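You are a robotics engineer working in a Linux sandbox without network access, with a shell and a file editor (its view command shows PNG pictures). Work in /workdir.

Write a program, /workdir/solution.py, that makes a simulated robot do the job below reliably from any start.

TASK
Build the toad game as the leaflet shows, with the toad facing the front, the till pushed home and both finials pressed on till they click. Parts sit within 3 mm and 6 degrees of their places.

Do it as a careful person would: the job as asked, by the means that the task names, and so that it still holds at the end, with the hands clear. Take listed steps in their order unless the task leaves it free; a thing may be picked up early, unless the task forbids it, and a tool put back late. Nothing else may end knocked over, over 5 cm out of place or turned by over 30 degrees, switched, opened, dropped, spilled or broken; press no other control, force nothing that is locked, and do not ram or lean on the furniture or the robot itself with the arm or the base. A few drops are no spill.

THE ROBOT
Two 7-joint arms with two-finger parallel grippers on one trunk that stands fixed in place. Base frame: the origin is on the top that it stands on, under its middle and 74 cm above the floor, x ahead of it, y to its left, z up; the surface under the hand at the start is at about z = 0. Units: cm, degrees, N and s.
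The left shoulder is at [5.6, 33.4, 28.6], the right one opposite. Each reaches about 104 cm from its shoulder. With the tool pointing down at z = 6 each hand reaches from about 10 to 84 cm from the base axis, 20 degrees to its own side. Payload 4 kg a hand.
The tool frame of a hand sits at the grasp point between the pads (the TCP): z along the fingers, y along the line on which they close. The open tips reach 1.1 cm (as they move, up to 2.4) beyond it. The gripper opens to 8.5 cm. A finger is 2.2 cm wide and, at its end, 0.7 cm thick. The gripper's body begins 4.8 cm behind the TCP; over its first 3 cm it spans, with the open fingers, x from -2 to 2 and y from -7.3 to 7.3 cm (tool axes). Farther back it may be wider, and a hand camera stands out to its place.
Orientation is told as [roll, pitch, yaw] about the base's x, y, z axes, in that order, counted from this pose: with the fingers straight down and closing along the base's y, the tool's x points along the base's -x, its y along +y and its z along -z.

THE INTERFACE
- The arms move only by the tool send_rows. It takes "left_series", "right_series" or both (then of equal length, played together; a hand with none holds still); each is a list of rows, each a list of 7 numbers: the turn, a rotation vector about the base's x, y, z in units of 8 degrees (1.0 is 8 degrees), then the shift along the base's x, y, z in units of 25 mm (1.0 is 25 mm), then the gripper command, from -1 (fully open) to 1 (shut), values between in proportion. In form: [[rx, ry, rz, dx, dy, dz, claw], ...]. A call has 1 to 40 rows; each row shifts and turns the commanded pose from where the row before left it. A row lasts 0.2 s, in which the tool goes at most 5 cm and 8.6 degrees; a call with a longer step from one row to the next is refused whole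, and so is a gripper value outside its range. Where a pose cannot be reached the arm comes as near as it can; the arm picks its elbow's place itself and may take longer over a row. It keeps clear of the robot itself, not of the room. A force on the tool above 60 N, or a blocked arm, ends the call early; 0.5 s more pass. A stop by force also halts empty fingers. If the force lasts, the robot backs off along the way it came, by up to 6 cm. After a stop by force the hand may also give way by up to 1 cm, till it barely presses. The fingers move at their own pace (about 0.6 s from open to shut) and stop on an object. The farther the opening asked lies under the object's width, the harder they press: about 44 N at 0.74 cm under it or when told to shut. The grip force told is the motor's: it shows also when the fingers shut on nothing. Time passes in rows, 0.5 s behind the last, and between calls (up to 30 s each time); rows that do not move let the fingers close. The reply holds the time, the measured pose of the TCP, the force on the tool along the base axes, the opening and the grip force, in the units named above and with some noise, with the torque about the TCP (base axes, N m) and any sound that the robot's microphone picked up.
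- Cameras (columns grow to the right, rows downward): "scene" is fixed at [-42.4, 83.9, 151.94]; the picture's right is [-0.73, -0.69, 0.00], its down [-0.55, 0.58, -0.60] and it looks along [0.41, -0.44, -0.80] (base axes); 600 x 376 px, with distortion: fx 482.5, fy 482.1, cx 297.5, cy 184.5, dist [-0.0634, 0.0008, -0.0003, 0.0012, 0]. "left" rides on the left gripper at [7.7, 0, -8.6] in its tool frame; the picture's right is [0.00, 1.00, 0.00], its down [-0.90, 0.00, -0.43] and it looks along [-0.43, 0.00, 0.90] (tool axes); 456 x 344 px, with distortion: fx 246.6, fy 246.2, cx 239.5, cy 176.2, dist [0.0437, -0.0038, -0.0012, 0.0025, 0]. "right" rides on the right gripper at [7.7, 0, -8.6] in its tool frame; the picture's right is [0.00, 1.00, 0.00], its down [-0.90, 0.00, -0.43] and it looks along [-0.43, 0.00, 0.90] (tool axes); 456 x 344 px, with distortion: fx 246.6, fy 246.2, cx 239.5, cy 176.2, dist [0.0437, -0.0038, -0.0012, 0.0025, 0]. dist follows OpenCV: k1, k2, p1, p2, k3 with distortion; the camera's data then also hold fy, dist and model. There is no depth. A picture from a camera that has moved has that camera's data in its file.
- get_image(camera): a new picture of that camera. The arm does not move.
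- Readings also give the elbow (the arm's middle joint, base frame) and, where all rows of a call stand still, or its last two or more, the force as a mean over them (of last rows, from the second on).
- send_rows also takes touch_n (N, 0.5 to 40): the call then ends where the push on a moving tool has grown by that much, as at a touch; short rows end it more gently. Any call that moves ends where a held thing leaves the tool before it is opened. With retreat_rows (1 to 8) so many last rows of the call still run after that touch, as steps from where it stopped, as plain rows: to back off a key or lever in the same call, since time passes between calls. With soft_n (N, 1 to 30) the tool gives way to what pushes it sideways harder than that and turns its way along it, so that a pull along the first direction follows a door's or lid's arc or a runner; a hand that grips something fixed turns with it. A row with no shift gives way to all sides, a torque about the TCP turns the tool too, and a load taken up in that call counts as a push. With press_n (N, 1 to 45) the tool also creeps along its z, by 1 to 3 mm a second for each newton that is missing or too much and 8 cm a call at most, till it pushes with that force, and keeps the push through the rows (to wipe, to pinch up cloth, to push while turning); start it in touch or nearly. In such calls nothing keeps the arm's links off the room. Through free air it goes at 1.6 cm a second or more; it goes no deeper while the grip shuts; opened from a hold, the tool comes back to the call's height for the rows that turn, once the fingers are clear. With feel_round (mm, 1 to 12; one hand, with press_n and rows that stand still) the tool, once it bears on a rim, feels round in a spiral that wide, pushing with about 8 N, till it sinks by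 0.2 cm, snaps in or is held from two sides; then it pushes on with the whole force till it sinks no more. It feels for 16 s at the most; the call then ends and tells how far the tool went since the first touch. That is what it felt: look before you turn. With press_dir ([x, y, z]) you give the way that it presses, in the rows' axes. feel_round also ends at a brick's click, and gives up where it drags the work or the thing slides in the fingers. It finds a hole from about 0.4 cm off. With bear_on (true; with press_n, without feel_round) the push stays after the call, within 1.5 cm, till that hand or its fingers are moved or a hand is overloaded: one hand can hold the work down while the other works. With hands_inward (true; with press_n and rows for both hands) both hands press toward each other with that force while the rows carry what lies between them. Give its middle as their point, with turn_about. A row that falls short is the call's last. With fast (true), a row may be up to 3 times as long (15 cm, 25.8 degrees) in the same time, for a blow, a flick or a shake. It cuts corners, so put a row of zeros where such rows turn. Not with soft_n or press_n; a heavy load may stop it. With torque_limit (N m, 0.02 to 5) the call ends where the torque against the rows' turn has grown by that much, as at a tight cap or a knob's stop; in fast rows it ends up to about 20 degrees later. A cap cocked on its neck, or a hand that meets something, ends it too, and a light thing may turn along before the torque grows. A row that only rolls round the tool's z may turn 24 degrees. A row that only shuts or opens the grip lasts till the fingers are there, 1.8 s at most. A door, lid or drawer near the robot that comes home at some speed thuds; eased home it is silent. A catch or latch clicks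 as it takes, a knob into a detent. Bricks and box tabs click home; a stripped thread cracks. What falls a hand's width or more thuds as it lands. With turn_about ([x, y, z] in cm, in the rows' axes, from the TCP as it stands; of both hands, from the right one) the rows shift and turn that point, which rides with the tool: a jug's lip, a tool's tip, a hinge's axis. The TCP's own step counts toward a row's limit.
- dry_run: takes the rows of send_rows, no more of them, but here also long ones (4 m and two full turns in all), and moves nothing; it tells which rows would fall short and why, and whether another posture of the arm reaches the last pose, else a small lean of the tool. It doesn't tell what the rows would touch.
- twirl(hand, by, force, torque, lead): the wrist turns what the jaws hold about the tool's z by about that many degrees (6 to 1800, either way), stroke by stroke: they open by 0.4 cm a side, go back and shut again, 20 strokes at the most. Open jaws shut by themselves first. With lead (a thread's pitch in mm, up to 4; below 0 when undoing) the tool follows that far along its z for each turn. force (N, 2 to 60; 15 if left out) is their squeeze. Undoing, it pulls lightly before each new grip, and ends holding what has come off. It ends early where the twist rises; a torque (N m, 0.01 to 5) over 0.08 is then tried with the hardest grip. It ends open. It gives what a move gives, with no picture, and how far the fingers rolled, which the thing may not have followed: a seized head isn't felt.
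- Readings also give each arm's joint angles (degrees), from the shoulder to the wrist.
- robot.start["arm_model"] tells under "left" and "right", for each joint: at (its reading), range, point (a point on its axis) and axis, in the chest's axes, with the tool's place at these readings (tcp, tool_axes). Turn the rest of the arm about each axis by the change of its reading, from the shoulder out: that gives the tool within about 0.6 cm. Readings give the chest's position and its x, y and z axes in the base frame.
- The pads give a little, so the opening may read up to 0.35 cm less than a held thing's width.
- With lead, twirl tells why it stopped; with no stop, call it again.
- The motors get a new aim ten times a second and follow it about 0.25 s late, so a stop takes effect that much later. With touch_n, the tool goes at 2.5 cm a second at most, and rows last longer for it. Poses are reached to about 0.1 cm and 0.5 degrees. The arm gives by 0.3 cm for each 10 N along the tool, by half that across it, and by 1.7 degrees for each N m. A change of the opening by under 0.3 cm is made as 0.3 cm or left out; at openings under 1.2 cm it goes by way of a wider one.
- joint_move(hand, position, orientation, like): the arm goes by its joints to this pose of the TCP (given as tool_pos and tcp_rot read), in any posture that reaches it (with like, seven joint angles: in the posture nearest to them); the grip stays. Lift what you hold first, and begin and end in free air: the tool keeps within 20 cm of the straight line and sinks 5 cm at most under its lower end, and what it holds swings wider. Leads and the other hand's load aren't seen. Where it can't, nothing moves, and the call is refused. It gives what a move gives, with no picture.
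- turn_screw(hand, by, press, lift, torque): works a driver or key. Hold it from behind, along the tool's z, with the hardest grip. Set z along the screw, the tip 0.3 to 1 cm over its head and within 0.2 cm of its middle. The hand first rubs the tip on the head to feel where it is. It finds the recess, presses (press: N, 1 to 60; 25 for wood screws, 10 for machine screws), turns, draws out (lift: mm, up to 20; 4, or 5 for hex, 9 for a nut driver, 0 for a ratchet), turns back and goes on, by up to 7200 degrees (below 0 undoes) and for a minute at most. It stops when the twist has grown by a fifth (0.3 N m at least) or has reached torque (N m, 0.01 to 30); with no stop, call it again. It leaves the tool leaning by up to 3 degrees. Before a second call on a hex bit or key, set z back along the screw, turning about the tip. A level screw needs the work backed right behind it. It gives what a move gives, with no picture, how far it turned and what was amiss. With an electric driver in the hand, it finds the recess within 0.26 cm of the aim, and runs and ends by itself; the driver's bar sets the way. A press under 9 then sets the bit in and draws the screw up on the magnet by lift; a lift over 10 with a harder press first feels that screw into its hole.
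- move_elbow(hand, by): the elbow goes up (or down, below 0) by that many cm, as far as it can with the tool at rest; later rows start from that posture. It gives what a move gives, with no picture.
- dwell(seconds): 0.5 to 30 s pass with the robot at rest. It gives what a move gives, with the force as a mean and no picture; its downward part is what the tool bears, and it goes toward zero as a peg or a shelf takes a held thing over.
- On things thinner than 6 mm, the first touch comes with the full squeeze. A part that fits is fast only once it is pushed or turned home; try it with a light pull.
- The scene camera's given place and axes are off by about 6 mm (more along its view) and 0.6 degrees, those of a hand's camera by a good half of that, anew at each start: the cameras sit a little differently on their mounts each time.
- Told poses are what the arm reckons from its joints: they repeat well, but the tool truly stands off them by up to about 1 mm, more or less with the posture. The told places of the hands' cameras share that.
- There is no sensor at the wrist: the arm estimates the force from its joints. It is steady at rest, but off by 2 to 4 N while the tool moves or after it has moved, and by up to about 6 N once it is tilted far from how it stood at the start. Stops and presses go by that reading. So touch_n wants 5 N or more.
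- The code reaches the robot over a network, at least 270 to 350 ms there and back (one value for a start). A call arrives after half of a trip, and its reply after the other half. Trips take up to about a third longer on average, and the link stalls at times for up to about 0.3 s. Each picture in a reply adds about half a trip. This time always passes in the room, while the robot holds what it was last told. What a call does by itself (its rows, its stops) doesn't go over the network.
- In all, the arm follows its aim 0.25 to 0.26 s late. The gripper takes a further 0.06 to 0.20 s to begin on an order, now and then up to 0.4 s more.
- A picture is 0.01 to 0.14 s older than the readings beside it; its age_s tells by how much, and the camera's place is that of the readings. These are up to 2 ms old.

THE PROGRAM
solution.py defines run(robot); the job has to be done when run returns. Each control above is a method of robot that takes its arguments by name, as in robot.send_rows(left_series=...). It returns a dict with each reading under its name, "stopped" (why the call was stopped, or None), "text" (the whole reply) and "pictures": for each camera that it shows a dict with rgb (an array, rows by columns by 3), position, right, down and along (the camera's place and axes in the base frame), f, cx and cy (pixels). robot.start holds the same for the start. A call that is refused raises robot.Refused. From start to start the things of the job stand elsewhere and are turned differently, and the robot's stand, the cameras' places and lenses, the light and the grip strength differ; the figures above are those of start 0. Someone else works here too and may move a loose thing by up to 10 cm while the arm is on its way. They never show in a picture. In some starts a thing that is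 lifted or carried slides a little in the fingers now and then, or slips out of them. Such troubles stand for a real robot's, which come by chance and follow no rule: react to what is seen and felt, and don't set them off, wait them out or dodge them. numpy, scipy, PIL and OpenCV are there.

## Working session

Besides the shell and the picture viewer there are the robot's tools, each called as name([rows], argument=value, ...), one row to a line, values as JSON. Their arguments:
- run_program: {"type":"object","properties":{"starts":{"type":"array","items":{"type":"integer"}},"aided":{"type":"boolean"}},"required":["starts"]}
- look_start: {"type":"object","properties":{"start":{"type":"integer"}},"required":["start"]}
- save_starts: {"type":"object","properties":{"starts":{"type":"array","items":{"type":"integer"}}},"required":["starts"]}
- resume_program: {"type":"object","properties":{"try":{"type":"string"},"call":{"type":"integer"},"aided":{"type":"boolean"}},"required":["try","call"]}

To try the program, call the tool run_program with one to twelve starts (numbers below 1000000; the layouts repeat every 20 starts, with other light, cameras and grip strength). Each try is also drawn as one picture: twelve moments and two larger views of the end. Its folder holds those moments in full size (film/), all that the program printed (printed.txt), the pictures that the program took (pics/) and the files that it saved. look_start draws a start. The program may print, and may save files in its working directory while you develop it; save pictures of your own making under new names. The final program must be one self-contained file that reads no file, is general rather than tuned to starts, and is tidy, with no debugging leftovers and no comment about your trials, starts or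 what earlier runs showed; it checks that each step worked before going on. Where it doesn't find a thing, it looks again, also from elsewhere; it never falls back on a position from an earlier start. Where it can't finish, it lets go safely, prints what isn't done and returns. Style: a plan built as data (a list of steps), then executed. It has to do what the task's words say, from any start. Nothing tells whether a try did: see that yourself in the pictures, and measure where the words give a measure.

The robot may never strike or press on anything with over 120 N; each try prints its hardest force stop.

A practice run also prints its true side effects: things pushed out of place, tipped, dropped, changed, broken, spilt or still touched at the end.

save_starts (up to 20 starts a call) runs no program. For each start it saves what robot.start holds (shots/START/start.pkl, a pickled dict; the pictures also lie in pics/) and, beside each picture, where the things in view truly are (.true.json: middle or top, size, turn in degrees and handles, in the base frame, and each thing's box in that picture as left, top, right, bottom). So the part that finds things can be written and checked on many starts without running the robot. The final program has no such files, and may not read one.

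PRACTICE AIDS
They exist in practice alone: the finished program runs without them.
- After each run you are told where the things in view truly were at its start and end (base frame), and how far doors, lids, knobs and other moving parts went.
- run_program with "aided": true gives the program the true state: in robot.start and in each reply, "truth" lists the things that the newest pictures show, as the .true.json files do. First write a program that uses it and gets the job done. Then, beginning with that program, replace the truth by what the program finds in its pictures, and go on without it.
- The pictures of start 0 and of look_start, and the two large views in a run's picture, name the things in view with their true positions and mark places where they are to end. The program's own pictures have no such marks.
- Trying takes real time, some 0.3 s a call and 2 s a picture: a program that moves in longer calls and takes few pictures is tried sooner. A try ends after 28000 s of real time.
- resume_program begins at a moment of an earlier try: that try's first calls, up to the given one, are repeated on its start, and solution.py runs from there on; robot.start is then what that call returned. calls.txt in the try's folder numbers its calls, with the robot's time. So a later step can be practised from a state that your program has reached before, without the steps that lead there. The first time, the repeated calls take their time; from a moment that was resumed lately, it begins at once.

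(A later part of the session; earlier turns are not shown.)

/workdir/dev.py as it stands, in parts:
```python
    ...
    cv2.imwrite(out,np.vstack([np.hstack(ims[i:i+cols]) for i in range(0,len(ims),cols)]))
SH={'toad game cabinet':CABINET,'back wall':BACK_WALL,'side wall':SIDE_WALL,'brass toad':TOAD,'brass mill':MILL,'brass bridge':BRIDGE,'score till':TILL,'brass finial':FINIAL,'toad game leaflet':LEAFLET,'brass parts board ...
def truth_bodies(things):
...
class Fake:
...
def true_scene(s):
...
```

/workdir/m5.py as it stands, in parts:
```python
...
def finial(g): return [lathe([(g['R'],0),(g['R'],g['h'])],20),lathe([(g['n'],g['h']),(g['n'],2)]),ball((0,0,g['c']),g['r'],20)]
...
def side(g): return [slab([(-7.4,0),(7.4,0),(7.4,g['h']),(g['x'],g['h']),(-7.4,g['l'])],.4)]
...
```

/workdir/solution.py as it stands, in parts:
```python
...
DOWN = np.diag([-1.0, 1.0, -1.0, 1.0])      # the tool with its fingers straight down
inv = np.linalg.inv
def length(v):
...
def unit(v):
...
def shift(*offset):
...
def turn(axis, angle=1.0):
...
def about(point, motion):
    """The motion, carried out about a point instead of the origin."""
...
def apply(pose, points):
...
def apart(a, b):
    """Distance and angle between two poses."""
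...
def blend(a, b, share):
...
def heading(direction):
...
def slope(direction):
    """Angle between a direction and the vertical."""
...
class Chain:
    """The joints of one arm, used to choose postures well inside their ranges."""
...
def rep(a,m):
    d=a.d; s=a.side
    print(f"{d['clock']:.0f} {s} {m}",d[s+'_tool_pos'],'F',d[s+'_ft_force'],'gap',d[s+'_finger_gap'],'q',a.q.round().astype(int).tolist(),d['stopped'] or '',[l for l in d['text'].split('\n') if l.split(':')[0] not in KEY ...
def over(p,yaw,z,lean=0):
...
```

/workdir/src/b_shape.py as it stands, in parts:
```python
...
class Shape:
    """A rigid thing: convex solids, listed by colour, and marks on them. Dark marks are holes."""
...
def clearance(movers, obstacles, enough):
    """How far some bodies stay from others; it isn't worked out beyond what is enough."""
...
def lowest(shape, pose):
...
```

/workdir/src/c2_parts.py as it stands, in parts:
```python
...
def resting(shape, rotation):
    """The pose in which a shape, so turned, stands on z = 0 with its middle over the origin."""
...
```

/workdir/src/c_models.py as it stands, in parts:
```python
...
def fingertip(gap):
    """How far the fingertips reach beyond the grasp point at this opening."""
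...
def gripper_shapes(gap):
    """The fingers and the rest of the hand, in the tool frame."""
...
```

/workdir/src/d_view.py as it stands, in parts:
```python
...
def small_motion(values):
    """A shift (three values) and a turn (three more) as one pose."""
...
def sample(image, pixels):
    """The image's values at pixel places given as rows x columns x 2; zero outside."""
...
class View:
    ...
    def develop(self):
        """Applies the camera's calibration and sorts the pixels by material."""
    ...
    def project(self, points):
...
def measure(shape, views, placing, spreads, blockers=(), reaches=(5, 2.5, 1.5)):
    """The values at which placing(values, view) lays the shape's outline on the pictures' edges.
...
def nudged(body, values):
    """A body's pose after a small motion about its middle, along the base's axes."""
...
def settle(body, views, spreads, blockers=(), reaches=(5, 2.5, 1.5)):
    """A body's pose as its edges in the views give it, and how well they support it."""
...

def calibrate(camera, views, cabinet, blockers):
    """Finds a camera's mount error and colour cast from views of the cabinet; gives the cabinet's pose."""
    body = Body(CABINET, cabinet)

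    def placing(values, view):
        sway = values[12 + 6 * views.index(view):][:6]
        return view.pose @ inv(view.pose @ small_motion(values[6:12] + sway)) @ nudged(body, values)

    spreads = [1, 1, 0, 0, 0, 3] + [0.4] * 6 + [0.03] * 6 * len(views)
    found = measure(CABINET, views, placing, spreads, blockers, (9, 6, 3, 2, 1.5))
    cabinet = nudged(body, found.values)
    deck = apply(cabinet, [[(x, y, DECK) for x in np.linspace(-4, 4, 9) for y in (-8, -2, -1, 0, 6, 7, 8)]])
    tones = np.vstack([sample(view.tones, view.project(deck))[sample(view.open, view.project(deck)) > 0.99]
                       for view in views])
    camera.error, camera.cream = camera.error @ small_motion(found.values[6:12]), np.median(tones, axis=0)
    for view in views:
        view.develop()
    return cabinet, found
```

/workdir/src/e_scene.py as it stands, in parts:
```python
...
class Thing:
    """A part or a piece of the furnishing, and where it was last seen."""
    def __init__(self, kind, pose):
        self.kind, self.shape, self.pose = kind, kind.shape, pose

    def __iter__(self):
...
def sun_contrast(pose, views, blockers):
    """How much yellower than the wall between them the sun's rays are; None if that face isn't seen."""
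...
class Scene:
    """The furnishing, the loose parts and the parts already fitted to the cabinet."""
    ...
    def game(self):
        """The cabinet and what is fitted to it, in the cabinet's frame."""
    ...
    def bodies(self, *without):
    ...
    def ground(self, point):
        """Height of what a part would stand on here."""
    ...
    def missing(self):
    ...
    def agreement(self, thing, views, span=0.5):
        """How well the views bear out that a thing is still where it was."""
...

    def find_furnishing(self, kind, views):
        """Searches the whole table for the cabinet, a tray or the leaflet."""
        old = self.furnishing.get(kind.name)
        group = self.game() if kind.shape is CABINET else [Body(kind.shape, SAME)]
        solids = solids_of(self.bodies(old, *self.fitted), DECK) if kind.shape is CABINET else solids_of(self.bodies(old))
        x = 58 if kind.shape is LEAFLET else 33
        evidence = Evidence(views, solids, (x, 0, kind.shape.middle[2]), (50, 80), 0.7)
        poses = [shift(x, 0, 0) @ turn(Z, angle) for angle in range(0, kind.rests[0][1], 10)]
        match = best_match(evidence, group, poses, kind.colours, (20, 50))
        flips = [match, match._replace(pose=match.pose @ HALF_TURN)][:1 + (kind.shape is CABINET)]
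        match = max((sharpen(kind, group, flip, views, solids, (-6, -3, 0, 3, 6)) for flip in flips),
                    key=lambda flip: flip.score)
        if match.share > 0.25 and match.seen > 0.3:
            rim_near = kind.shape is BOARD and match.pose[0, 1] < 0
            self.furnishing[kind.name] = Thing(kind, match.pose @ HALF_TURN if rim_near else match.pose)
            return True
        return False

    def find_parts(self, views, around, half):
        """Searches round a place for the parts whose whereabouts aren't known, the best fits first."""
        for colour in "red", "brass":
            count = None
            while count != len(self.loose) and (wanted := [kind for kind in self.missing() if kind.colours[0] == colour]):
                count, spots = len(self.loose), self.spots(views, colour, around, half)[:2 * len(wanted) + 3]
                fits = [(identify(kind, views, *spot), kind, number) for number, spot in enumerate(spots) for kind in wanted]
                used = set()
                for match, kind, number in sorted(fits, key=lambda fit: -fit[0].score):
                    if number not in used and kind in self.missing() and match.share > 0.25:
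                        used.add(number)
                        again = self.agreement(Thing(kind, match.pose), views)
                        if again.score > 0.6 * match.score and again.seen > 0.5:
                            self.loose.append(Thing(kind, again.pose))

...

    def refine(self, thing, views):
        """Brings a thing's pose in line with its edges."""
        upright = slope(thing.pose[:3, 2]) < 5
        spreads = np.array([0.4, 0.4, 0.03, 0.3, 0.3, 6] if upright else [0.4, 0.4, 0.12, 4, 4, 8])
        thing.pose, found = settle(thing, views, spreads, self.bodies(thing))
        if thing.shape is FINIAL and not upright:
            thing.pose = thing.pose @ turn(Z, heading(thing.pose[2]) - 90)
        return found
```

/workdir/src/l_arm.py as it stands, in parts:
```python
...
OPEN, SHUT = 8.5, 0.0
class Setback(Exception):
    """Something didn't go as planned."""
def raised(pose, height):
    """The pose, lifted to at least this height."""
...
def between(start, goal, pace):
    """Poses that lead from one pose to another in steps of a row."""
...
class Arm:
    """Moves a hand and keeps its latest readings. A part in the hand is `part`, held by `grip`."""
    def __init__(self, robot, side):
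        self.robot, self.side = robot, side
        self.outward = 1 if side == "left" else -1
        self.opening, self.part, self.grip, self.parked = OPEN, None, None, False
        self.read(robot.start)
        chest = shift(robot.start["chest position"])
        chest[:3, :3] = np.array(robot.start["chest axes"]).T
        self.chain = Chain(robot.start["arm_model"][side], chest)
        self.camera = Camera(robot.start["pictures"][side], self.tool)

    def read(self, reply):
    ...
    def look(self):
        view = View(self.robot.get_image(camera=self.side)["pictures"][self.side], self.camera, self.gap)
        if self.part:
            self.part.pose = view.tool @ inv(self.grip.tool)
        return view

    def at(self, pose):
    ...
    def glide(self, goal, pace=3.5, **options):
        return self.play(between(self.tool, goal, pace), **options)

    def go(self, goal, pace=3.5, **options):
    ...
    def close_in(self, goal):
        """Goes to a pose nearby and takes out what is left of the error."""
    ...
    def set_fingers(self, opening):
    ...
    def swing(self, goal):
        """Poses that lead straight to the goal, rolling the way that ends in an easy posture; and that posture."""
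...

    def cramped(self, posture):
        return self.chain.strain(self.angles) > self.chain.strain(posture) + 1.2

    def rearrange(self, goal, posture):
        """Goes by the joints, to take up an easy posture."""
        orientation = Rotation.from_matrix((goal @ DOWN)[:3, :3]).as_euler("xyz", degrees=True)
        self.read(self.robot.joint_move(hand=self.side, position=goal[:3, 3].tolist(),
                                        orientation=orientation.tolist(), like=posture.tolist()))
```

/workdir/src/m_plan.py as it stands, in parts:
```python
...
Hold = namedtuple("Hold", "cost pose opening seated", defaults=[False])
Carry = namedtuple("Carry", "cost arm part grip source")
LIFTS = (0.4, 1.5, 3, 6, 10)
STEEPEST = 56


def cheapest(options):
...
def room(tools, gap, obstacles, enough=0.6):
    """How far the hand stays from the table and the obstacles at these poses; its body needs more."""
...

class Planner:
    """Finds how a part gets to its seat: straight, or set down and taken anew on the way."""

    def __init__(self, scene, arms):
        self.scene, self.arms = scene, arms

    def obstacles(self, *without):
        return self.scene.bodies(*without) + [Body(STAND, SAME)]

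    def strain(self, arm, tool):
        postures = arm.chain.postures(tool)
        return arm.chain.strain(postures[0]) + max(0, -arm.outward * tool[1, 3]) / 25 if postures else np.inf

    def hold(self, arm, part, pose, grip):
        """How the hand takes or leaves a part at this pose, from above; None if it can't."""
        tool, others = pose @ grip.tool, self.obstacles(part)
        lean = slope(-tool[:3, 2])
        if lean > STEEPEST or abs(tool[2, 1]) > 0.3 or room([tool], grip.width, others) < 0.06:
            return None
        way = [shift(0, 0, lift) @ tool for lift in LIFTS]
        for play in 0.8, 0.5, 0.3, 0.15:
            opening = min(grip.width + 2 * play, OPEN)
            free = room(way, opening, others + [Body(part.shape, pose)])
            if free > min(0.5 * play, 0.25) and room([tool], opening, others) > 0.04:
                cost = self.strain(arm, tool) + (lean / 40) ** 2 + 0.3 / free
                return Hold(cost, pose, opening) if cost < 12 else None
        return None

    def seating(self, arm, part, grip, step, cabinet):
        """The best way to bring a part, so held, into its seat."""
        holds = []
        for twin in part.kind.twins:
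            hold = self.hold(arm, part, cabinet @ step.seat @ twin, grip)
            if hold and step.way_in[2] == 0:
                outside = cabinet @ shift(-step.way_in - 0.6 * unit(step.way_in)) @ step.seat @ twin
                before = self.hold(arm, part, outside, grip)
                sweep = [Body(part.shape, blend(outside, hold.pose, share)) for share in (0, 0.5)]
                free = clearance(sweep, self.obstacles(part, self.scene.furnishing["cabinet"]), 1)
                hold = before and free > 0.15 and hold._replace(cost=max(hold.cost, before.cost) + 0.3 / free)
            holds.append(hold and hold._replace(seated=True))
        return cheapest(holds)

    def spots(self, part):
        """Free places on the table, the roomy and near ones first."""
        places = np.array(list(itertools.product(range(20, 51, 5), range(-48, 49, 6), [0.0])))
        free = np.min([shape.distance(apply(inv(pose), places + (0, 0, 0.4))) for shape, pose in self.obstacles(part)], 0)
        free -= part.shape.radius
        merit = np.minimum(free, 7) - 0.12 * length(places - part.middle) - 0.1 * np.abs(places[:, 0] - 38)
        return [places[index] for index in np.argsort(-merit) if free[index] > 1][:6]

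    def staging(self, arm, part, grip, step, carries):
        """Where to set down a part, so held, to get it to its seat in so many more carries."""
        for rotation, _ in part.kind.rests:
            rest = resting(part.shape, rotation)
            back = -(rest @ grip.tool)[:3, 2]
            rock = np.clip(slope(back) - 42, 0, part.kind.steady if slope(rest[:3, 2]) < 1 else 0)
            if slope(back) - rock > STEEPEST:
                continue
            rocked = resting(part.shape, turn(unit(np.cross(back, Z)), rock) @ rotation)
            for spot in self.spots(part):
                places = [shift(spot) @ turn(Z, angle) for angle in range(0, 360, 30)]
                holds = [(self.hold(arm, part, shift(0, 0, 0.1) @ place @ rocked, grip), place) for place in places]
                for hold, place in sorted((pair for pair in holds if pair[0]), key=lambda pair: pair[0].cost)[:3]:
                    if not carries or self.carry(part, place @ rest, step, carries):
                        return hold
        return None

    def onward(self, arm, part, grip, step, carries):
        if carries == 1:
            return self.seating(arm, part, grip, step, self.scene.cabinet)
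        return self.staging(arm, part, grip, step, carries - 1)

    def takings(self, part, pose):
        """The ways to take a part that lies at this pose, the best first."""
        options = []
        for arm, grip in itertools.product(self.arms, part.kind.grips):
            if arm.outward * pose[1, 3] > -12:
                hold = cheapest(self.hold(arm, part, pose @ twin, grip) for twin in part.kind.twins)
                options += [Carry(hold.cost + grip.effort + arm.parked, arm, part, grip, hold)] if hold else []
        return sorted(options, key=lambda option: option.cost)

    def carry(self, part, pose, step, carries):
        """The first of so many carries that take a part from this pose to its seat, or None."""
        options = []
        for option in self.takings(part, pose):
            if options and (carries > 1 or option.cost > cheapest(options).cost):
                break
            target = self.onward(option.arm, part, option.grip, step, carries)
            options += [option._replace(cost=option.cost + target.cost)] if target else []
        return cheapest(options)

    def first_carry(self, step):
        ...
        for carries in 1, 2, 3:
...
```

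```bash
cd /workdir; python - <<'E'
p='src/m_plan.py'; s=open(p).read()
a=s.index('class Planner')
s=s[:a]+'''class Planner:
    """Finds how a part gets to its seat: straight, or set down and taken anew on the way.

    It remembers what it has worked out, so it serves for one state of the scene only.
    """

    def __init__(self, scene, arms, part, step, cabinet):
        self.arms, self.part, self.step, self.cabinet = arms, part, step, cabinet
        self.around = scene.bodies(part, scene.furnishing["cabinet"], *scene.fitted) + [Body(STAND, SAME)]
        self.obstacles = self.around + [Body(shape, cabinet @ place) for shape, place in scene.game()]
        self.known = {}

    def remembered(self, work, *key):
        key = tuple(item.round(2).tobytes() if isinstance(item, np.ndarray) else item for item in key)
        if key not in self.known:
            self.known[key] = work()
        return self.known[key]

    def hold(self, arm, pose, grip):
        """How the hand takes or leaves the part at this pose, from above; None if it can't."""
        tool = pose @ grip.tool
        lean = slope(-tool[:3, 2])
        if lean > STEEPEST or abs(tool[2, 1]) > 0.3 or room([tool], grip.width, self.obstacles) < 0.06:
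            return None
        way = [shift(0, 0, lift) @ tool for lift in LIFTS]
        for play in 0.8, 0.5, 0.3, 0.15:
            opening = min(grip.width + 2 * play, OPEN)
            free = room(way, opening, self.obstacles + [Body(self.part.shape, pose)])
            if free > min(0.5 * play, 0.25) and room([tool], opening, self.obstacles) > 0.04:
                cost = arm.strain(tool) + (lean / 40) ** 2 + 0.3 / free
                return Hold(cost, pose, opening) if cost < 12 else None
        return None

    def seating(self, arm, grip):
        """The best way to bring the part, so held, into its seat."""
        def option(seat):
            hold, way_in = self.hold(arm, self.cabinet @ seat, grip), self.step.way_in
            if hold and way_in[2] == 0:
                outside = self.cabinet @ shift(-way_in - GAP * unit(way_in)) @ seat
                sweep = [Body(self.part.shape, blend(outside, hold.pose, share)) for share in (0, 0.25, 0.5)]
                before, free = self.hold(arm, outside, grip), clearance(sweep, self.around, 1)
                hold = before and free > 0.2 and hold._replace(cost=max(hold.cost, before.cost) + 0.3 / free)
            return hold and hold._replace(seated=True)

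        return self.remembered(lambda: cheapest(option(self.step.seat @ twin) for twin in self.part.kind.twins),
                               "seating", arm, grip.tool)

    def can_seat(self):
        return any(self.seating(arm, grip) for arm in self.arms for grip in self.part.kind.grips)

    @cached_property
    def spots(self):
        """Free places on the table, the roomy and near ones first."""
        places = np.array(list(itertools.product(range(20, 51, 5), range(-48, 49, 6), [0.0])))
        free = np.min([shape.distance(apply(inv(pose), places + 0.4 * Z)) for shape, pose in self.obstacles], 0)
        free -= self.part.shape.radius
        merit = np.minimum(free, 6) - 0.12 * length(places - self.part.middle) - 0.2 * np.abs(places[:, 0] - 39)
        chosen = []
        for index in np.argsort(-merit):
            if free[index] > 1 and all(length(places[index] - place) > 9 for place in chosen):
                chosen.append(places[index])
        return chosen[:4]

    def staging(self, arm, grip, carries):
        """Where to set down the part, so held, to get it to its seat in so many more carries."""
        kind = self.part.kind
        for rotation, _ in kind.rests:
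            rest = resting(kind.shape, rotation)
            back = -(rest @ grip.tool)[:3, 2]
            rock = np.clip(slope(back) - 42, 0, kind.steady if slope(rest[:3, 2]) < 1 else 0)
            rocked = shift(0, 0, 0.1) @ resting(kind.shape, turn(unit(np.cross(back, Z)), rock) @ rotation)
            for spot in self.spots if slope(back) - rock < STEEPEST else []:
                options = []
                for place in (shift(spot) @ turn(Z, angle) for angle in range(0, 360, 45)):
                    hold = self.hold(arm, place @ rocked, grip)
                    options += [(hold, place @ rest)] if hold else []
                for hold, landing in sorted(options, key=lambda option: option[0].cost):
                    if not carries or self.remembered(lambda: self.carry(landing, carries), "carry", landing, carries):
                        return hold
        return None

    def onward(self, arm, grip, carries):
        return self.seating(arm, grip) if carries == 1 else self.staging(arm, grip, carries - 1)

    def carry(self, pose, carries):
        """The first of so many carries that take the part from this pose to its seat, or None."""
        takings, best = [], None
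        for arm, grip in itertools.product(self.arms, self.part.kind.grips):
            if arm.outward * pose[1, 3] > -15 and (carries > 1 or self.seating(arm, grip)):
                hold = cheapest(self.hold(arm, pose @ twin, grip) for twin in self.part.kind.twins)
                takings += [Carry(hold.cost + grip.effort + arm.parked, arm, self.part, grip, hold)] if hold else []
        for taking in sorted(takings, key=lambda taking: taking.cost):
            if (not best or carries == 1) and (target := self.onward(taking.arm, taking.grip, carries)):
                best = cheapest([best, taking._replace(cost=taking.cost + target.cost)])
        return best


'''
s=s.replace('STEEPEST = 56\n','STEEPEST = 56       # the most that the hand leans\nGAP = 0.35          # between a part and the cabinet when they are lined up\n')
open(p,'w').write(s)
p='src/l_arm.py'; s=open(p).read()
s=s.replace('''    def cramped(''','''    def strain(self, tool):
        """How awkward a pose is for this arm."""
        postures = self.chain.postures(tool)
        return self.chain.strain(postures[0]) + max(0, -self.outward * tool[1, 3]) / 25 if postures else np.inf

    def cramped(''')
open(p,'w').write(s)
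p='src/e_scene.py'; s=open(p).read()
s=s.replace('''        self.kind, self.shape, self.pose = kind, kind.shape, pose
''','''        self.kind, self.shape, self.pose, self.lost = kind, kind.shape, pose, False
''')
a=s.index('    def refine')
s=s[:a]+'''    def refine(self, thing, views):
        """Brings a thing's pose in line with its edges; gives how well they support it."""
        upright = slope(thing.pose[:3, 2]) < 3
        spreads = (0.4, 0.4, 0, 0, 0, 6) if upright else (0.4, 0.4, 0.12, 4, 4, 8)
        thing.pose, found = settle(thing, views, spreads, self.bodies(thing))
        if thing.shape is FINIAL and not upright:
            thing.pose = thing.pose @ turn(Z, heading(thing.pose[2]) - 90)
        return found.support

    def find_sun(self, wall, views):
        """Turns the back wall's pose so that its front is the face with the sun. False if no face is seen."""
        front, back = (sun_contrast(wall.pose @ flip, views, self.bodies(wall)) for flip in (SAME, HALF_TURN))
        if front is None and back is None:
            return False
        if (0.3 if back is None else back) > (0.3 if front is None else front):
            wall.pose = wall.pose @ HALF_TURN
        return True


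'''
open(p,'w').write(s)
E
cat > src/n_job.py <<'E'
# ---------------------------------------------------------------------------
# The job
# ---------------------------------------------------------------------------

TOUCH = 7           # the force that counts as a touch
CLEAR_HEIGHT = 34   # a height at which the hand is over everything
AIRSPACE = Shape(1.5, green=[box((-11, 11), (-9, 9), (0, 16.5))])


def overhead(point, height, yaw):
    return shift(np.clip(point[0], 22, 52), point[1], height) @ turn(Z, yaw) @ DOWN


class Workshop:
    """The two arms and what they know of the table: moving about and looking."""

    def __init__(self, robot):
        self.robot, self.scene = robot, Scene()
        self.arms = self.right, self.left = Arm(robot, "right"), Arm(robot, "left")

    def crossing_height(self, arm, path):
        """The least height at which the hand and its part pass well over everything along a path."""
        if len(self.scene.furnishing) < len(FURNISHING):
            return CLEAR_HEIGHT - 8
        obstacles = self.scene.bodies(arm.part) + [Body(AIRSPACE, self.scene.cabinet)]
        load = [Body(shape, SAME) for shape in gripper_shapes(round(max(arm.gap, arm.opening), 1))]
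        load += [Body(arm.part.shape, inv(arm.grip.tool))] if arm.part else []
        for height in range(8, CLEAR_HEIGHT, 2):
            movers = [Body(shape, raised(tool, height) @ place) for tool in path[::2] + path[-1:] for shape, place in load]
            if min(lowest(*body) for body in movers) > 3 and clearance(movers, obstacles, 2.1) > 2:
                return height
        return CLEAR_HEIGHT

    def transit(self, arm, goal):
        """Takes a hand straight up, across and straight down to a pose."""
        path, posture = arm.swing(goal)
        height = self.crossing_height(arm, path)
        path = [raised(pose, height) for pose in path]
        easy = not arm.cramped(posture[:6])
        if easy:
            rise = between(arm.tool, path[0], 3.5) + path[:1] if path[0][2, 3] > arm.tool[2, 3] + 0.3 else []
            easy = arm.play(rise + path[1:]) and not arm.cramped(posture)
            if arm.stopped:
                raise Setback(f"the {arm.side} arm met something")
        if not easy:
            arm.glide(raised(arm.tool, CLEAR_HEIGHT))
            arm.rearrange(raised(goal, CLEAR_HEIGHT), posture)
        if not arm.at(goal):
            arm.go(goal)

    def park(self, arm):
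        if not arm.parked:
            poses = [overhead((33, 50 * arm.outward), 36, yaw) for yaw in range(0, 360, 45)]
            self.transit(arm, min(poses, key=lambda pose: arm.strain(pose) + apart(arm.tool, pose)[1] / 90))
            arm.parked = True

    def give_turn(self, arm):
        """Clears the table's airspace for one arm."""
        self.park(self.left if arm is self.right else self.right)
        arm.parked = False

    def view(self, arm, point, height, yaw):
        arm.opening = arm.opening if arm.part else OPEN
        self.transit(arm, overhead(point, height, yaw))
        return arm.look()

    def looker(self, point):
        """The arm that is to look at a place."""
        near = [arm for arm in self.arms if arm.outward * point[1] > -15]
        arm = min(near, key=lambda arm: (arm.parked, -arm.outward * point[1]))
        self.give_turn(arm)
        return arm

    def survey(self):
        """Finds the furnishing, calibrates each hand's camera on the cabinet and finds the parts."""
        overviews = {self.right: self.view(self.right, (34, -22), 42, 0), self.left: self.view(self.left, (34, 28), 42, 0)}
        views = list(overviews.values())
        if not self.scene.find_furnishing(FURNISHING["cabinet"], views):
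            self.find_cabinet()
        for arm, tray in (self.left, "rack"), (self.right, "board"):
            self.give_turn(arm)
            self.calibrate(arm, overviews[arm])
            for name in "board", "rack", "leaflet":
                self.scene.find_furnishing(FURNISHING[name], views)
            if tray in self.scene.furnishing:
                self.explore(self.scene.furnishing[tray].middle, [overviews[arm]])
        self.search()

    def calibrate(self, arm, overview):
        cabinet = self.scene.furnishing["cabinet"]
        for _ in range(3):
            views = [overview] + [self.view(arm, cabinet.middle - 2 * turn(Z, -yaw)[:3, 0] * (-1, 1, 1), 26, yaw) for yaw in (-90, 180)]
            if calibrate(arm.camera, views, cabinet):
                return
            self.find_cabinet()
            self.give_turn(arm)
            overview = self.view(arm, cabinet.middle, 38, 0)
        raise Setback("the cabinet can't be measured")

    def find_cabinet(self):
        """Looks for the cabinet from higher up, from more and more places."""
        known, views = self.scene.furnishing.get("cabinet"), []
        for point in [known.middle if known else (32, 5), (32, 5), (32, -12), (32, 24)]:
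            arm = self.looker(point)
            views += [self.view(arm, point, 38, yaw) for yaw in (-90, 180)]
            if self.scene.find_furnishing(FURNISHING["cabinet"], views):
                self.scene.refine(self.scene.furnishing["cabinet"], views)
                return
        raise Setback("the cabinet can't be found")

    def explore(self, point, earlier=()):
        """Looks at a place from two sides, forgets the parts that are gone from there and adds those not known."""
        arm, scene = self.looker(point), self.scene
        height = 25 + scene.ground(point) / 2
        views = [self.view(arm, point, height, yaw) for yaw in ((180, 90) if arm is self.left else (180, -30))]
        scene.loose = [part for part in scene.loose if not part.lost and not scene.gone(part, views)]
        known = list(scene.loose)
        views += earlier
        scene.find_parts(views, point, 22)
        for part in scene.loose[len(known):]:
            scene.refine(part, views)
            while part.shape is BACK_WALL and not scene.find_sun(part, views) and len(views) < 6:
                yaw = heading(part.pose[:3, 1]) + 180 * len(views)
                views.append(self.view(arm, part.middle - 8 * turn(Z, yaw)[:3, 0], height, yaw))

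    def search(self, wanted=None):
        """Looks for the parts that aren't where they were: there first, then all over the table."""
        places = [part.middle for part in self.scene.loose if part.lost]
        self.scene.loose = [part for part in self.scene.loose if not part.lost]
        start = places[0] if places else np.zeros(3)
        grid = [np.array((x, y, 0.0)) for x in (24, 44) for y in range(-44, 45, 22)]
        for point in places + sorted(grid, key=lambda point: length(point - start)):
            if self.scene.missing():
                self.explore(point)

    def track_cabinet(self, view):
        cabinet = self.scene.furnishing["cabinet"]
        pose, found = settle(cabinet, [view], (0.3, 0.3, 0, 0, 0, 1.5), self.scene.bodies(cabinet), (7, 3, 1.5))
        if found.support < 0.35:
            cabinet.lost = True
            raise Setback("the cabinet isn't where it was")
        cabinet.pose = pose

    def track_part(self, arm, view):
        """Measures how the part lies between the fingers."""
        part, held = arm.part, inv(arm.grip.tool)
        pads = (0, 0, fingertip(arm.grip.width) - 0.6)
        found = measure(part.shape, [view], lambda values, view: view.tool @ about(pads, small_motion(values)) @ held,
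                        (0.15, 0.08, 0.03, 0.3, 1.0, 0.6), self.scene.bodies(part))
        arm.grip = arm.grip._replace(tool=inv(about(pads, small_motion(found.values)) @ held))
        return found


class Builder(Workshop):
    """Carries out the steps of the plan."""

    def planner(self, part, step, cabinet=None):
        return Planner(self.scene, self.arms, part, step, self.scene.cabinet if cabinet is None else cabinet)

    def install(self, step):
        """Gets a part into its seat, whatever it takes; False if it won't go."""
        for _ in range(12):
            try:
                self.regain()
                arm = next((arm for arm in self.arms if arm.part), None) or self.fetch(step)
                if self.deliver(arm, step):
                    return True
            except (Setback, self.robot.Refused) as setback:
                print(f"{step.name}: {setback}")
        return False

    def regain(self):
        """Finds again what has been moved or has fallen."""
        if self.scene.furnishing["cabinet"].lost:
            self.find_cabinet()
        if any(part.lost for part in self.scene.loose):
            self.search()

    def fetch(self, step):
        """Picks up a part for a step; gives the arm that holds it."""
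        planners = [self.planner(part, step) for part in self.scene.loose if part.kind is step.kind]
        if not planners:
            self.search()
            raise Setback("the part wasn't in sight")
        if not planners[0].can_seat():
            self.make_room(planners[0].part, step)
            raise Setback("the cabinet had to be moved")
        for carries in 1, 2, 3:
            if carry := cheapest(planner.carry(planner.part.pose, carries) for planner in planners):
                self.pick_up(carry)
                return carry.arm
        raise Setback("the part can't be reached")

    def pick_up(self, carry):
        arm, part, grip = carry.arm, carry.part, carry.grip
        part.pose = carry.source.pose
        self.give_turn(arm)
        arm.opening = OPEN
        self.transit(arm, shift(0, 0, 8) @ part.pose @ grip.tool)
        self.confirm(part, arm.look())
        tool = part.pose @ grip.tool
        tips = lowest(gripper_shapes(round(carry.source.opening, 1))[0], tool)
        above = min(apply(part.pose, part.shape.corners)[:, 2].max() - tips + 0.6, 8)
        arm.set_fingers(carry.source.opening)
        arm.close_in(shift(0, 0, above) @ tool)
        arm.glide(tool, 0.5, touch_n=TOUCH + 1)
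        if arm.stopped and not arm.at(tool):
            arm.glide(tool, 0.3, touch_n=TOUCH + 1)
        if apart(arm.tool, tool)[0] < 0.25:
            arm.set_fingers(SHUT)
        if abs(arm.gap - grip.width + 0.05) > 0.22:
            part.lost = True
            arm.set_fingers(carry.source.opening)
            arm.glide(shift(0, 0, 8) @ arm.tool)
            raise Setback(f"the fingers missed the {part.kind.name}")
        miss = apply(inv(tool), arm.tool[:3, 3]) * (1, 0, 1)
        arm.part, arm.grip = part, grip._replace(tool=grip.tool @ shift(miss))
        arm.go(shift(0, 0, 2.5) @ arm.tool, 0.7)

    def confirm(self, part, view):
        """Measures a part from close by, and makes sure that it and its neighbours haven't been moved."""
        before = part.pose
        for other in self.scene.loose:
            other.lost = length(other.middle - part.middle) < 16 and self.scene.gone(other, [view])
        support = self.scene.refine(part, [view])
        distance, angle = apart(before, part.pose)
        part.lost |= support < 0.2 or distance > 0.5
        if any(other.lost for other in self.scene.loose):
            raise Setback("a part has been moved")

    def deliver(self, arm, step):
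        """Takes the part in a hand on toward its seat; True once it is in."""
        part = arm.part
        planner = self.planner(part, step)
        target = next(filter(None, (planner.onward(arm, arm.grip, carries) for carries in (1, 2, 3))), None)
        if target and target.seated:
            seat = inv(self.scene.cabinet) @ target.pose
            if (self.slide_in if part.shape is TILL else self.lower_in)(arm, step, seat):
                self.release(arm, target.opening)
                self.scene.loose.remove(part)
                self.scene.fitted.append(Thing(part.kind, seat))
                self.finish(arm, step, self.scene.fitted[-1])
                return True
            target = None
        self.set_down(arm, target or self.planner(part, step).staging(arm, arm.grip, 0))
        return False

    def release(self, arm, opening):
        arm.part = None
        arm.set_fingers(opening)

    def set_down(self, arm, target):
        if not target:
            raise Setback("there is no place to set the part down")
        part, tool = arm.part, target.pose @ arm.grip.tool
        self.transit(arm, shift(0, 0, 2) @ tool)
        arm.glide(shift(0, 0, -0.8) @ tool, 0.4, touch_n=TOUCH)
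        self.release(arm, target.opening)
        arm.go(shift(0, 0, 7) @ arm.tool, 1.5)
        part.lost = True

    def aim(self, arm, seat, offset):
        """The tool's pose that puts the part in its seat, but for an offset in the cabinet's frame."""
        return self.scene.cabinet @ shift(offset) @ seat @ arm.grip.tool

    def sight(self, arm):
        view = arm.look()
        self.track_cabinet(view)
        self.track_part(arm, view)

    def short_by(self, arm, seat, direction):
        """How far the part in the hand still is from its seat along a direction of the cabinet."""
        part = inv(self.scene.cabinet) @ arm.tool @ inv(arm.grip.tool)
        return (seat - part)[:3, 3] @ unit(direction)

    def lower_in(self, arm, step, seat):
        """Lines the part up over its seat by sight and lowers it; True if it went in."""
        depth, rest = -step.way_in[2], 0.6 if arm.part.shape is FINIAL else 0.25
        self.transit(arm, self.aim(arm, seat, max(depth + 2, 18.5 - seat[2, 3]) * Z))
        if seat[2, 3] + depth < POST_TOP:
            self.sight(arm)
        for attempt in range(3):
            arm.go(self.aim(arm, seat, (depth + 1.2) * Z))
            self.sight(arm)
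            arm.close_in(self.aim(arm, seat, (depth + GAP) * Z))
            for _ in range(3):
                before = self.short_by(arm, seat, -Z)
                arm.glide(self.aim(arm, seat, -0.5 * Z), 0.4, touch_n=TOUCH)
                left = self.short_by(arm, seat, -Z)
                if left < rest or before - left < 0.1:
                    break
            if left >= rest:
                arm.play([arm.tool] * 3, press_n=10, feel_round=3)
                arm.glide(self.aim(arm, seat, -0.5 * Z), 0.4, touch_n=TOUCH)
            if self.short_by(arm, seat, -Z) < rest:
                return True
            arm.go(shift(0, 0, depth + 1.2 - self.short_by(arm, seat, -Z)) @ arm.tool, 1)
        return False

    def slide_in(self, arm, step, seat):
        """Lines the till up before its opening by sight and slides it in; True if it went in."""
        outside = -step.way_in - GAP * Y
        self.transit(arm, self.aim(arm, seat, outside + 14 * Z))
        self.sight(arm)
        for attempt in range(3):
            arm.go(self.aim(arm, seat, outside + 2 * Z))
            arm.glide(self.aim(arm, seat, outside), 0.5, touch_n=TOUCH)
            self.sight(arm)
            arm.close_in(self.aim(arm, seat, outside))
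            arm.glide(self.aim(arm, seat, outside + 1.3 * Y), 0.2, touch_n=5)
            self.sight(arm)
            if self.short_by(arm, seat, Y) < step.way_in[1] - 0.4:
                arm.glide(self.aim(arm, seat, 0 * Y), 0.4, touch_n=TOUCH)
                self.sight(arm)
                if self.short_by(arm, seat, Y) < 1.5:
                    return True
            arm.go(self.aim(arm, seat, outside), 0.5)
        return False

    def finish(self, arm, step, part):
        """Presses home what has to be pressed, and takes the hand away."""
        if part.shape is FINIAL:
            self.press_finial(arm, part)
        if part.shape is TILL:
            self.push_till(arm, part)
        arm.go(shift(0, 0, 3) @ arm.tool, 0.8)
        arm.go(raised(arm.tool, 24))
        arm.set_fingers(OPEN)
        view = arm.look()
        self.track_cabinet(view)
        return view

    def press_finial(self, arm, finial):
        top = self.scene.cabinet @ finial.pose @ shift(0, 0, 3.25 + fingertip(SHUT))
        pressing = shift(top[:3, 3] - arm.tool[:3, 3]) @ arm.tool
        arm.go(shift(0, 0, 1.3) @ pressing, 1)
        arm.set_fingers(SHUT)
        arm.glide(shift(0, 0, -0.4) @ pressing, 0.3, touch_n=TOUCH)
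        arm.play([arm.tool] * 10, press_n=45)
        arm.glide(shift(0, 0, 1) @ pressing, 0.5)
        arm.glide(shift(0, 0, -0.4) @ pressing, 0.3, touch_n=TOUCH)

    def push_till(self, arm, till):
        inward = self.scene.cabinet[:3, 1]
        arm.go(shift(-2.2 * inward) @ arm.tool, 0.8)
        arm.set_fingers(SHUT)
        for _ in range(5):
            arm.glide(shift(0.45 * inward) @ arm.tool, 0.15, touch_n=12)
        arm.go(shift(-inward) @ arm.tool, 0.8)

    def make_room(self, till, step):
        """Pushes the cabinet back a little, if something stands in the till's way."""
        scene = self.scene
        for distance in np.arange(1, 4.6, 0.5):
            planner = self.planner(till, step, scene.cabinet @ shift(0, distance, 0))
            if clearance([Body(CABINET, planner.cabinet)], planner.around, 1) > 0.3 and planner.can_seat():
                break
        else:
            raise Setback("there is no room at the seat")
        pushers = [(arm, scene.cabinet @ shift(0, -10.1, 4.7 + fingertip(OPEN)) @ turn(Z, yaw) @ DOWN)
                   for arm in self.arms for yaw in (-90, 90)]
        arm, tool = min(pushers, key=lambda pusher: pusher[0].strain(pusher[1]) + pusher[0].parked
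                        - 10 * room([shift(-0.8 * scene.cabinet[:3, 1]) @ pusher[1]], OPEN, planner.around))
        inward = scene.cabinet[:3, 1]
        self.give_turn(arm)
        arm.opening = OPEN
        self.transit(arm, shift(10 * Z - 0.8 * inward) @ tool)
        self.track_cabinet(arm.look())
        arm.go(shift(-0.8 * inward) @ tool, 0.5, touch_n=TOUCH + 3)
        arm.glide(shift((distance + 0.2) * inward) @ tool, 0.3, touch_n=25)
        arm.go(shift(-0.8 * inward) @ arm.tool)
        arm.go(shift(0, 0, 10) @ arm.tool)
        scene.furnishing["cabinet"].lost = True


def run(robot):
    builder = Builder(robot)
    builder.survey()
    for step in PLAN:
        if not builder.install(step):
            print("Not done:", step.name)
    for arm in builder.arms:
        builder.park(arm)
E
python - <<'E'
p='/workdir/src/l_arm.py'; s=open(p).read()
s=s.replace('''    def cramped(self, posture):
        return self.chain.strain(self.angles) > self.chain.strain(posture) + 1.2
''','''    def cramped(self, posture):
        return self.chain.strain(self.angles) > self.chain.strain(posture) + 1.2

    def twisted(self):
        """Whether the shoulder is wound so far from rest that rows would soon meet a joint's limit."""
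        return abs(self.angles[2] - Chain.REST[2]) > 95 or abs(self.angles[0]) > 135
''')
s=s.replace('''        return self.play(between(self.tool, goal, pace), **options)''','''        return self.play(between(self.tool, goal, pace), **options)''')
open(p,'w').write(s)
p='/workdir/src/n_job.py'; s=open(p).read()
s=s.replace("easy = not arm.cramped(posture[:6])","easy = not arm.twisted()")
s=s.replace("cabinet.middle - 2 * turn(Z, -yaw)[:3, 0] * (-1, 1, 1), 26, yaw)","cabinet.middle + 2 * turn(Z, yaw)[:3, 0], 26, yaw)")
open(p,'w').write(s)
p='/workdir/src/e_scene.py'; s=open(p).read()
s=s.replace('''    def find_furnishing(''','''    def gone(self, thing, views):
        match = self.agreement(thing, views)
        return match.seen > 0.5 and match.share < 0.15

    def find_furnishing(''')
s=s.replace('''            self.furnishing[kind.name] = Thing(kind, match.pose @ HALF_TURN if rim_near else match.pose)
''','''            thing = self.furnishing.setdefault(kind.name, Thing(kind, SAME))
            thing.pose, thing.lost = match.pose @ HALF_TURN if rim_near else match.pose, False
''')
open(p,'w').write(s)
p='/workdir/src/d_view.py'; s=open(p).read()
a=s.index('def calibrate(')
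s=s[:a]+'''def calibrate(camera, views, cabinet):
    """Finds a camera's mount error and colour cast, and the cabinet's pose. False if the views disagree."""
    def placing(values, view):
        sway = values[12 + 6 * views.index(view):][:6]
        return view.pose @ inv(view.pose @ small_motion(values[6:12] + sway)) @ nudged(cabinet, values)

    spreads = [1, 1, 0, 0, 0, 3] + [0.4] * 6 + [0.03] * 6 * len(views)
    found = measure(CABINET, views, placing, spreads, (), (9, 6, 3, 2, 1.5))
    if found.support < 0.5:
        return False
    cabinet.pose = nudged(cabinet, found.values)
    deck = apply(cabinet.pose, [[(x, y, DECK) for x in np.linspace(-4, 4, 9) for y in (-8, -2, -1, 0, 6, 7, 8)]])
    tones = np.vstack([sample(view.tones, view.project(deck))[sample(view.open, view.project(deck)) > 0.99]
                       for view in views])
    camera.error, camera.cream = camera.error @ small_motion(found.values[6:12]), np.median(tones, axis=0)
    for view in views:
        view.develop()
    return True


'''
open(p,'w').write(s)
E
cat > src/z_dev.py <<'E'


# ======================= DEV ONLY =======================
import pickle, time, traceback, sys
DEV = dict(n=0, truth=[], clock=0, calls=0)
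def fmt(v, d=2): return '[' + ' '.join(f'{x:.{d}f}' for x in np.ravel(v)) + ']'
def caller(k=2):
    f = sys._getframe(k); names = []
    while f and len(names) < 2:
        if f.f_code.co_name not in ('play', 'glide', 'go', 'wrapped', '<listcomp>', '<lambda>', 'dev_play', 'dev_look', 'dev_measure', 'settle'): names.append(f.f_code.co_name)
        f = f.f_back
    return '<'.join(names)
def log(*a): print(f"{DEV['clock']:.0f}#{DEV['calls']}", *a)
class Spy:
    def __init__(s, r): s.r = r; s.start = r.start; s.Refused = r.Refused; DEV['keys'] = set(r.start)
    def __getattr__(s, n):
        def f(**k):
            DEV['calls'] += 1
            d = getattr(s.r, n)(**k); DEV['clock'] = d.get('clock', DEV['clock']); DEV['reply'] = d
            if n == 'get_image': DEV['truth'] = d.get('truth', [])
            if n == 'joint_move': log('JOINT_MOVE', k['hand'], fmt(k['position'], 0), fmt(k['like'], 0))
            return d
        return f
_play, _look, _measure, _run = Arm.play, Arm.look, measure, run
def dev_play(s, poses, **o):
    try: ok = _play(s, poses, **o)
    finally:
        extra = [l[:230] for l in s.text.split('\n') if l.split(':')[0] not in DEV['keys'] and 'joints allow' not in l and 'mean force' not in l and 'changed by as much' not in l and l.strip()]
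        log(s.side[0], caller(), len(poses), o or '', fmt(s.tool[:3, 3]), 'e', fmt((poses[-1] - s.tool)[:3, 3]), f'{apart(s.tool, poses[-1])[1]:.1f}', 'F', fmt(s.force, 0), 'g', s.gap,
            *(['q', fmt(s.angles, 0)] if 'transit' in caller() else []), 'TOUCH' if s.stopped and 'changed by' in s.stopped else '', *extra)
    return ok
def dev_look(s):
    v = _look(s); DEV['n'] += 1; v.number = DEV['n']; p = DEV['reply']['pictures'][s.side]; B = DEV['builder']
    pickle.dump(dict(picture=p, side=s.side, gap=s.gap, mount=s.camera.mount, error=s.camera.error, cream=s.camera.cream, truth=DEV['truth'], where=caller(),
                     things=[(t.kind.name, t.pose) for t in [*B.scene.furnishing.values(), *B.scene.loose]], fitted=[(t.kind.name, t.pose) for t in B.scene.fitted],
                     held=s.part and (s.part.kind.name, s.grip.tool, s.grip.width)), open(f"v{DEV['n']:03d}.pkl", 'wb'))
    t = [t for t in DEV['truth'] if s.part and s.part.kind.name in t['name'].replace('toad game', '')]
    note = ''
    if t:
        t = min(t, key=lambda t: length(s.part.middle - t['centre']))
        note = f"held true-believed (tool) {fmt(v.tool[:3, :3].T @ (t['centre'] - s.part.middle))} tilt {t['tilt']} yaw {t['yaw']} vs {heading(s.part.pose[:3, 0]):.1f}"
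    log('LOOK', DEV['n'], s.side[0], caller(), note)
    return v
def dev_measure(shape, views, *a, **k):
    f = _measure(shape, views, *a, **k)
    name = [n for n, kind in {**FURNISHING, **KINDS}.items() if kind.shape is shape][0]
    log('   measure', name, caller(), fmt(f.values[:12]), 'sd', fmt(f.doubts[:6]), f'sup {f.support:.2f}')
    return f
Arm.play, Arm.look, measure = dev_play, dev_look, dev_measure
def wrap(cls, name, say):
    old = getattr(cls, name)
    def wrapped(s, *a, **k):
        t = time.process_time(); r = old(s, *a, **k); m = say(s, a, r)
        if m is not None: log('  ', name, m, f'({time.process_time() - t:.1f}s)')
        return r
    setattr(cls, name, wrapped)
wrap(Builder, 'install', lambda s, a, r: f'======== {a[0].name} {r}')
wrap(Builder, 'short_by', lambda s, a, r: f'{r:.2f}')
wrap(Scene, 'gone', lambda s, a, r: f'{a[0].kind.name} {r} {fmt(s.agreement(*a)[1:3])}' if r or s.agreement(*a).share < .4 and s.agreement(*a).seen > .5 else None)
wrap(Scene, 'find_parts', lambda s, a, r: ' '.join(f'{p.kind.name}{fmt(p.middle, 1)}/{slope(p.pose[:3, 2]):.0f}' for p in s.loose))
wrap(Scene, 'find_furnishing', lambda s, a, r: f'{a[0].name} {r and fmt(s.furnishing[a[0].name].middle, 1)}')
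_init = Workshop.__init__
def dev_init(s, robot): DEV['builder'] = s; _init(s, robot)
Workshop.__init__ = dev_init
def run(robot):
    try: _run(Spy(robot))
    except Exception: print(traceback.format_exc())
    log('END')
E
cat > build.py <<'E'
import sys,glob,os
files=sorted(glob.glob('/workdir/src/*.py'))
if 'final' in sys.argv: files=[f for f in files if 'z_dev' not in f]
files.sort(key=lambda f:os.path.basename(f).replace('c2_','c_z'))
text='\n\n\n'.join(open(f).read().strip('\n') for f in files)+'\n'
compile(text,'solution.py','exec'); open('/workdir/solution.py','w').write(text); print(len(text.split('\n')),'lines')
E
python build.py; python -m pyflakes solution.py 2>&1 | head
cat > t5.py <<'E'
from dev import *
for s in eval(sys.argv[1]):
    sc=true_scene(s); r=Fake(s); arms=[Arm(r,'left'),Arm(r,'right')]; arms[0].parked=True; out=[]; t0=time.time()
    for step in PLAN:
        for k in range(4):
            Ps=[Planner(sc,arms,p,step,sc.cabinet) for p in sc.loose if p.kind is step.kind]
            if not Ps[0].can_seat():
                for d in np.arange(1,4.6,.5):
                    P=Planner(sc,arms,Ps[0].part,step,sc.cabinet@shift(0,d,0))
                    if clearance([Body(CABINET,P.cabinet)],P.around,1)>.3 and P.can_seat(): break
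                else: out.append('NOROOM'); break
                sc.furnishing['cabinet'].pose=P.cabinet; out.append(f'SHIFT {d}'); continue
            for n in 1,2,3:
                if c:=cheapest(P.carry(P.part.pose,n) for P in Ps): break
            if not c: out.append(f'{step.name}:NONE'); break
            P=[P for P in Ps if P.part is c.part][0]
            h=P.onward(c.arm,c.grip,n); lean=lambda h:slope(-(h.pose@c.grip.tool)[:3,2])
            if c.cost>3.2 or not h.seated or step.name=='till': out.append(f"{step.name.split()[-1][:3]}:{c.arm.side[0]}{c.cost:.1f}"+(f'/{lean(c.source):.0f}>{lean(h):.0f}' if lean(c.source)+lean(h)>1 else '')+(f' o{c.source.opening-c.grip.width:.1f}' if c.source.opening-c.grip.width<1.5 else '')+(f' p{h.opening-c.grip.width:.1f}' if h.opening-c.grip.width<1.5 else '')+('' if h.seated else f' @{h.pose[:2,3].round()}'))
            for a in arms: a.parked=a is not c.arm
            if h.seated: sc.loose.remove(c.part); sc.fitted.append(Thing(step.kind,step.seat)); break
            up=slope(h.pose[:3,2])<30
            c.part.pose=shift(*h.pose[:2,3],0) if up and step.kind.name=='finial' else h.pose
    print(s,f'{time.time()-t0:.0f}s',' | '.join(out),flush=True)
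E
(timeout 400 python t5.py "range(10)" > tmp/o1.txt 2>&1 & timeout 400 python t5.py "range(10,20)" > tmp/o2.txt 2>&1; wait); cat tmp/o1.txt tmp/o2.txt
```

```text
1659 lines
python3.13: No module named pyflakes
0 10s til:r2.8
1 7s til:r2.5
2 8s fin:r4.2/36>45 @[ 35. -30.] | til:r4.0
3 6s fin:r5.4/36>45 @[ 40. -36.] | til:r1.5
4 5s til:r2.3/15>15 @[ 34. -47.] | til:r2.8
5 5s til:r2.5/15>15 @[ 29. -43.] | til:r3.7
6 7s bri:r3.6 o0.6 | SHIFT 3.0 | til:r2.3/15>15 @[ 34. -47.] | til:r2.7
7 8s fin:r4.7/36>45 o1.0 @[ 40. -43.] | til:r2.3/15>15 @[ 34. -47.] | til:r2.4
8 6s til:r2.3/15>15 @[ 29. -47.] | til:r2.9
9 11s fin:r5.1/29>45 @[ 35. -42.] | fin:r4.4/1>1 o1.0 @[ 34. -41.] | fin:r4.1/36>45 @[ 35. -42.] | til:r2.3/15>15 @[ 29. -47.] | til:r2.7
10 9s til:r2.3/15>15 @[ 39. -47.] | til:r2.1
11 6s til:r2.3/15>15 @[ 34. -47.] | til:r2.0
12 10s fin:r5.6/36>45 @[ 35. -49.] | fin:r6.4/28>53 @[ 35. -49.] | SHIFT 4.0 | til:r3.2/15>15 @[39. 25.] | til:l4.0
13 7s til:r2.3/15>15 @[ 34. -47.] | til:r1.6
14 5s til:r2.5/15>15 @[ 30. -32.] | til:r3.4
15 4s right finial:NONE | til:r2.4/15>15 @[ 29. -47.] | til:r2.7
16 6s til:r2.3/15>15 @[ 34. -47.] | til:r2.3
17 6s til:r2.3/15>15 @[ 34. -47.] | til:r1.6
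18 6s fin:r3.5 o0.6 | til:r2.2
19 10s fin:r5.1/36>45 @[ 40. -49.] | fin:r4.5/36>45 @[ 40. -12.] | til:r2.3/15>15 @[49.  1.] | til:r1.6
```

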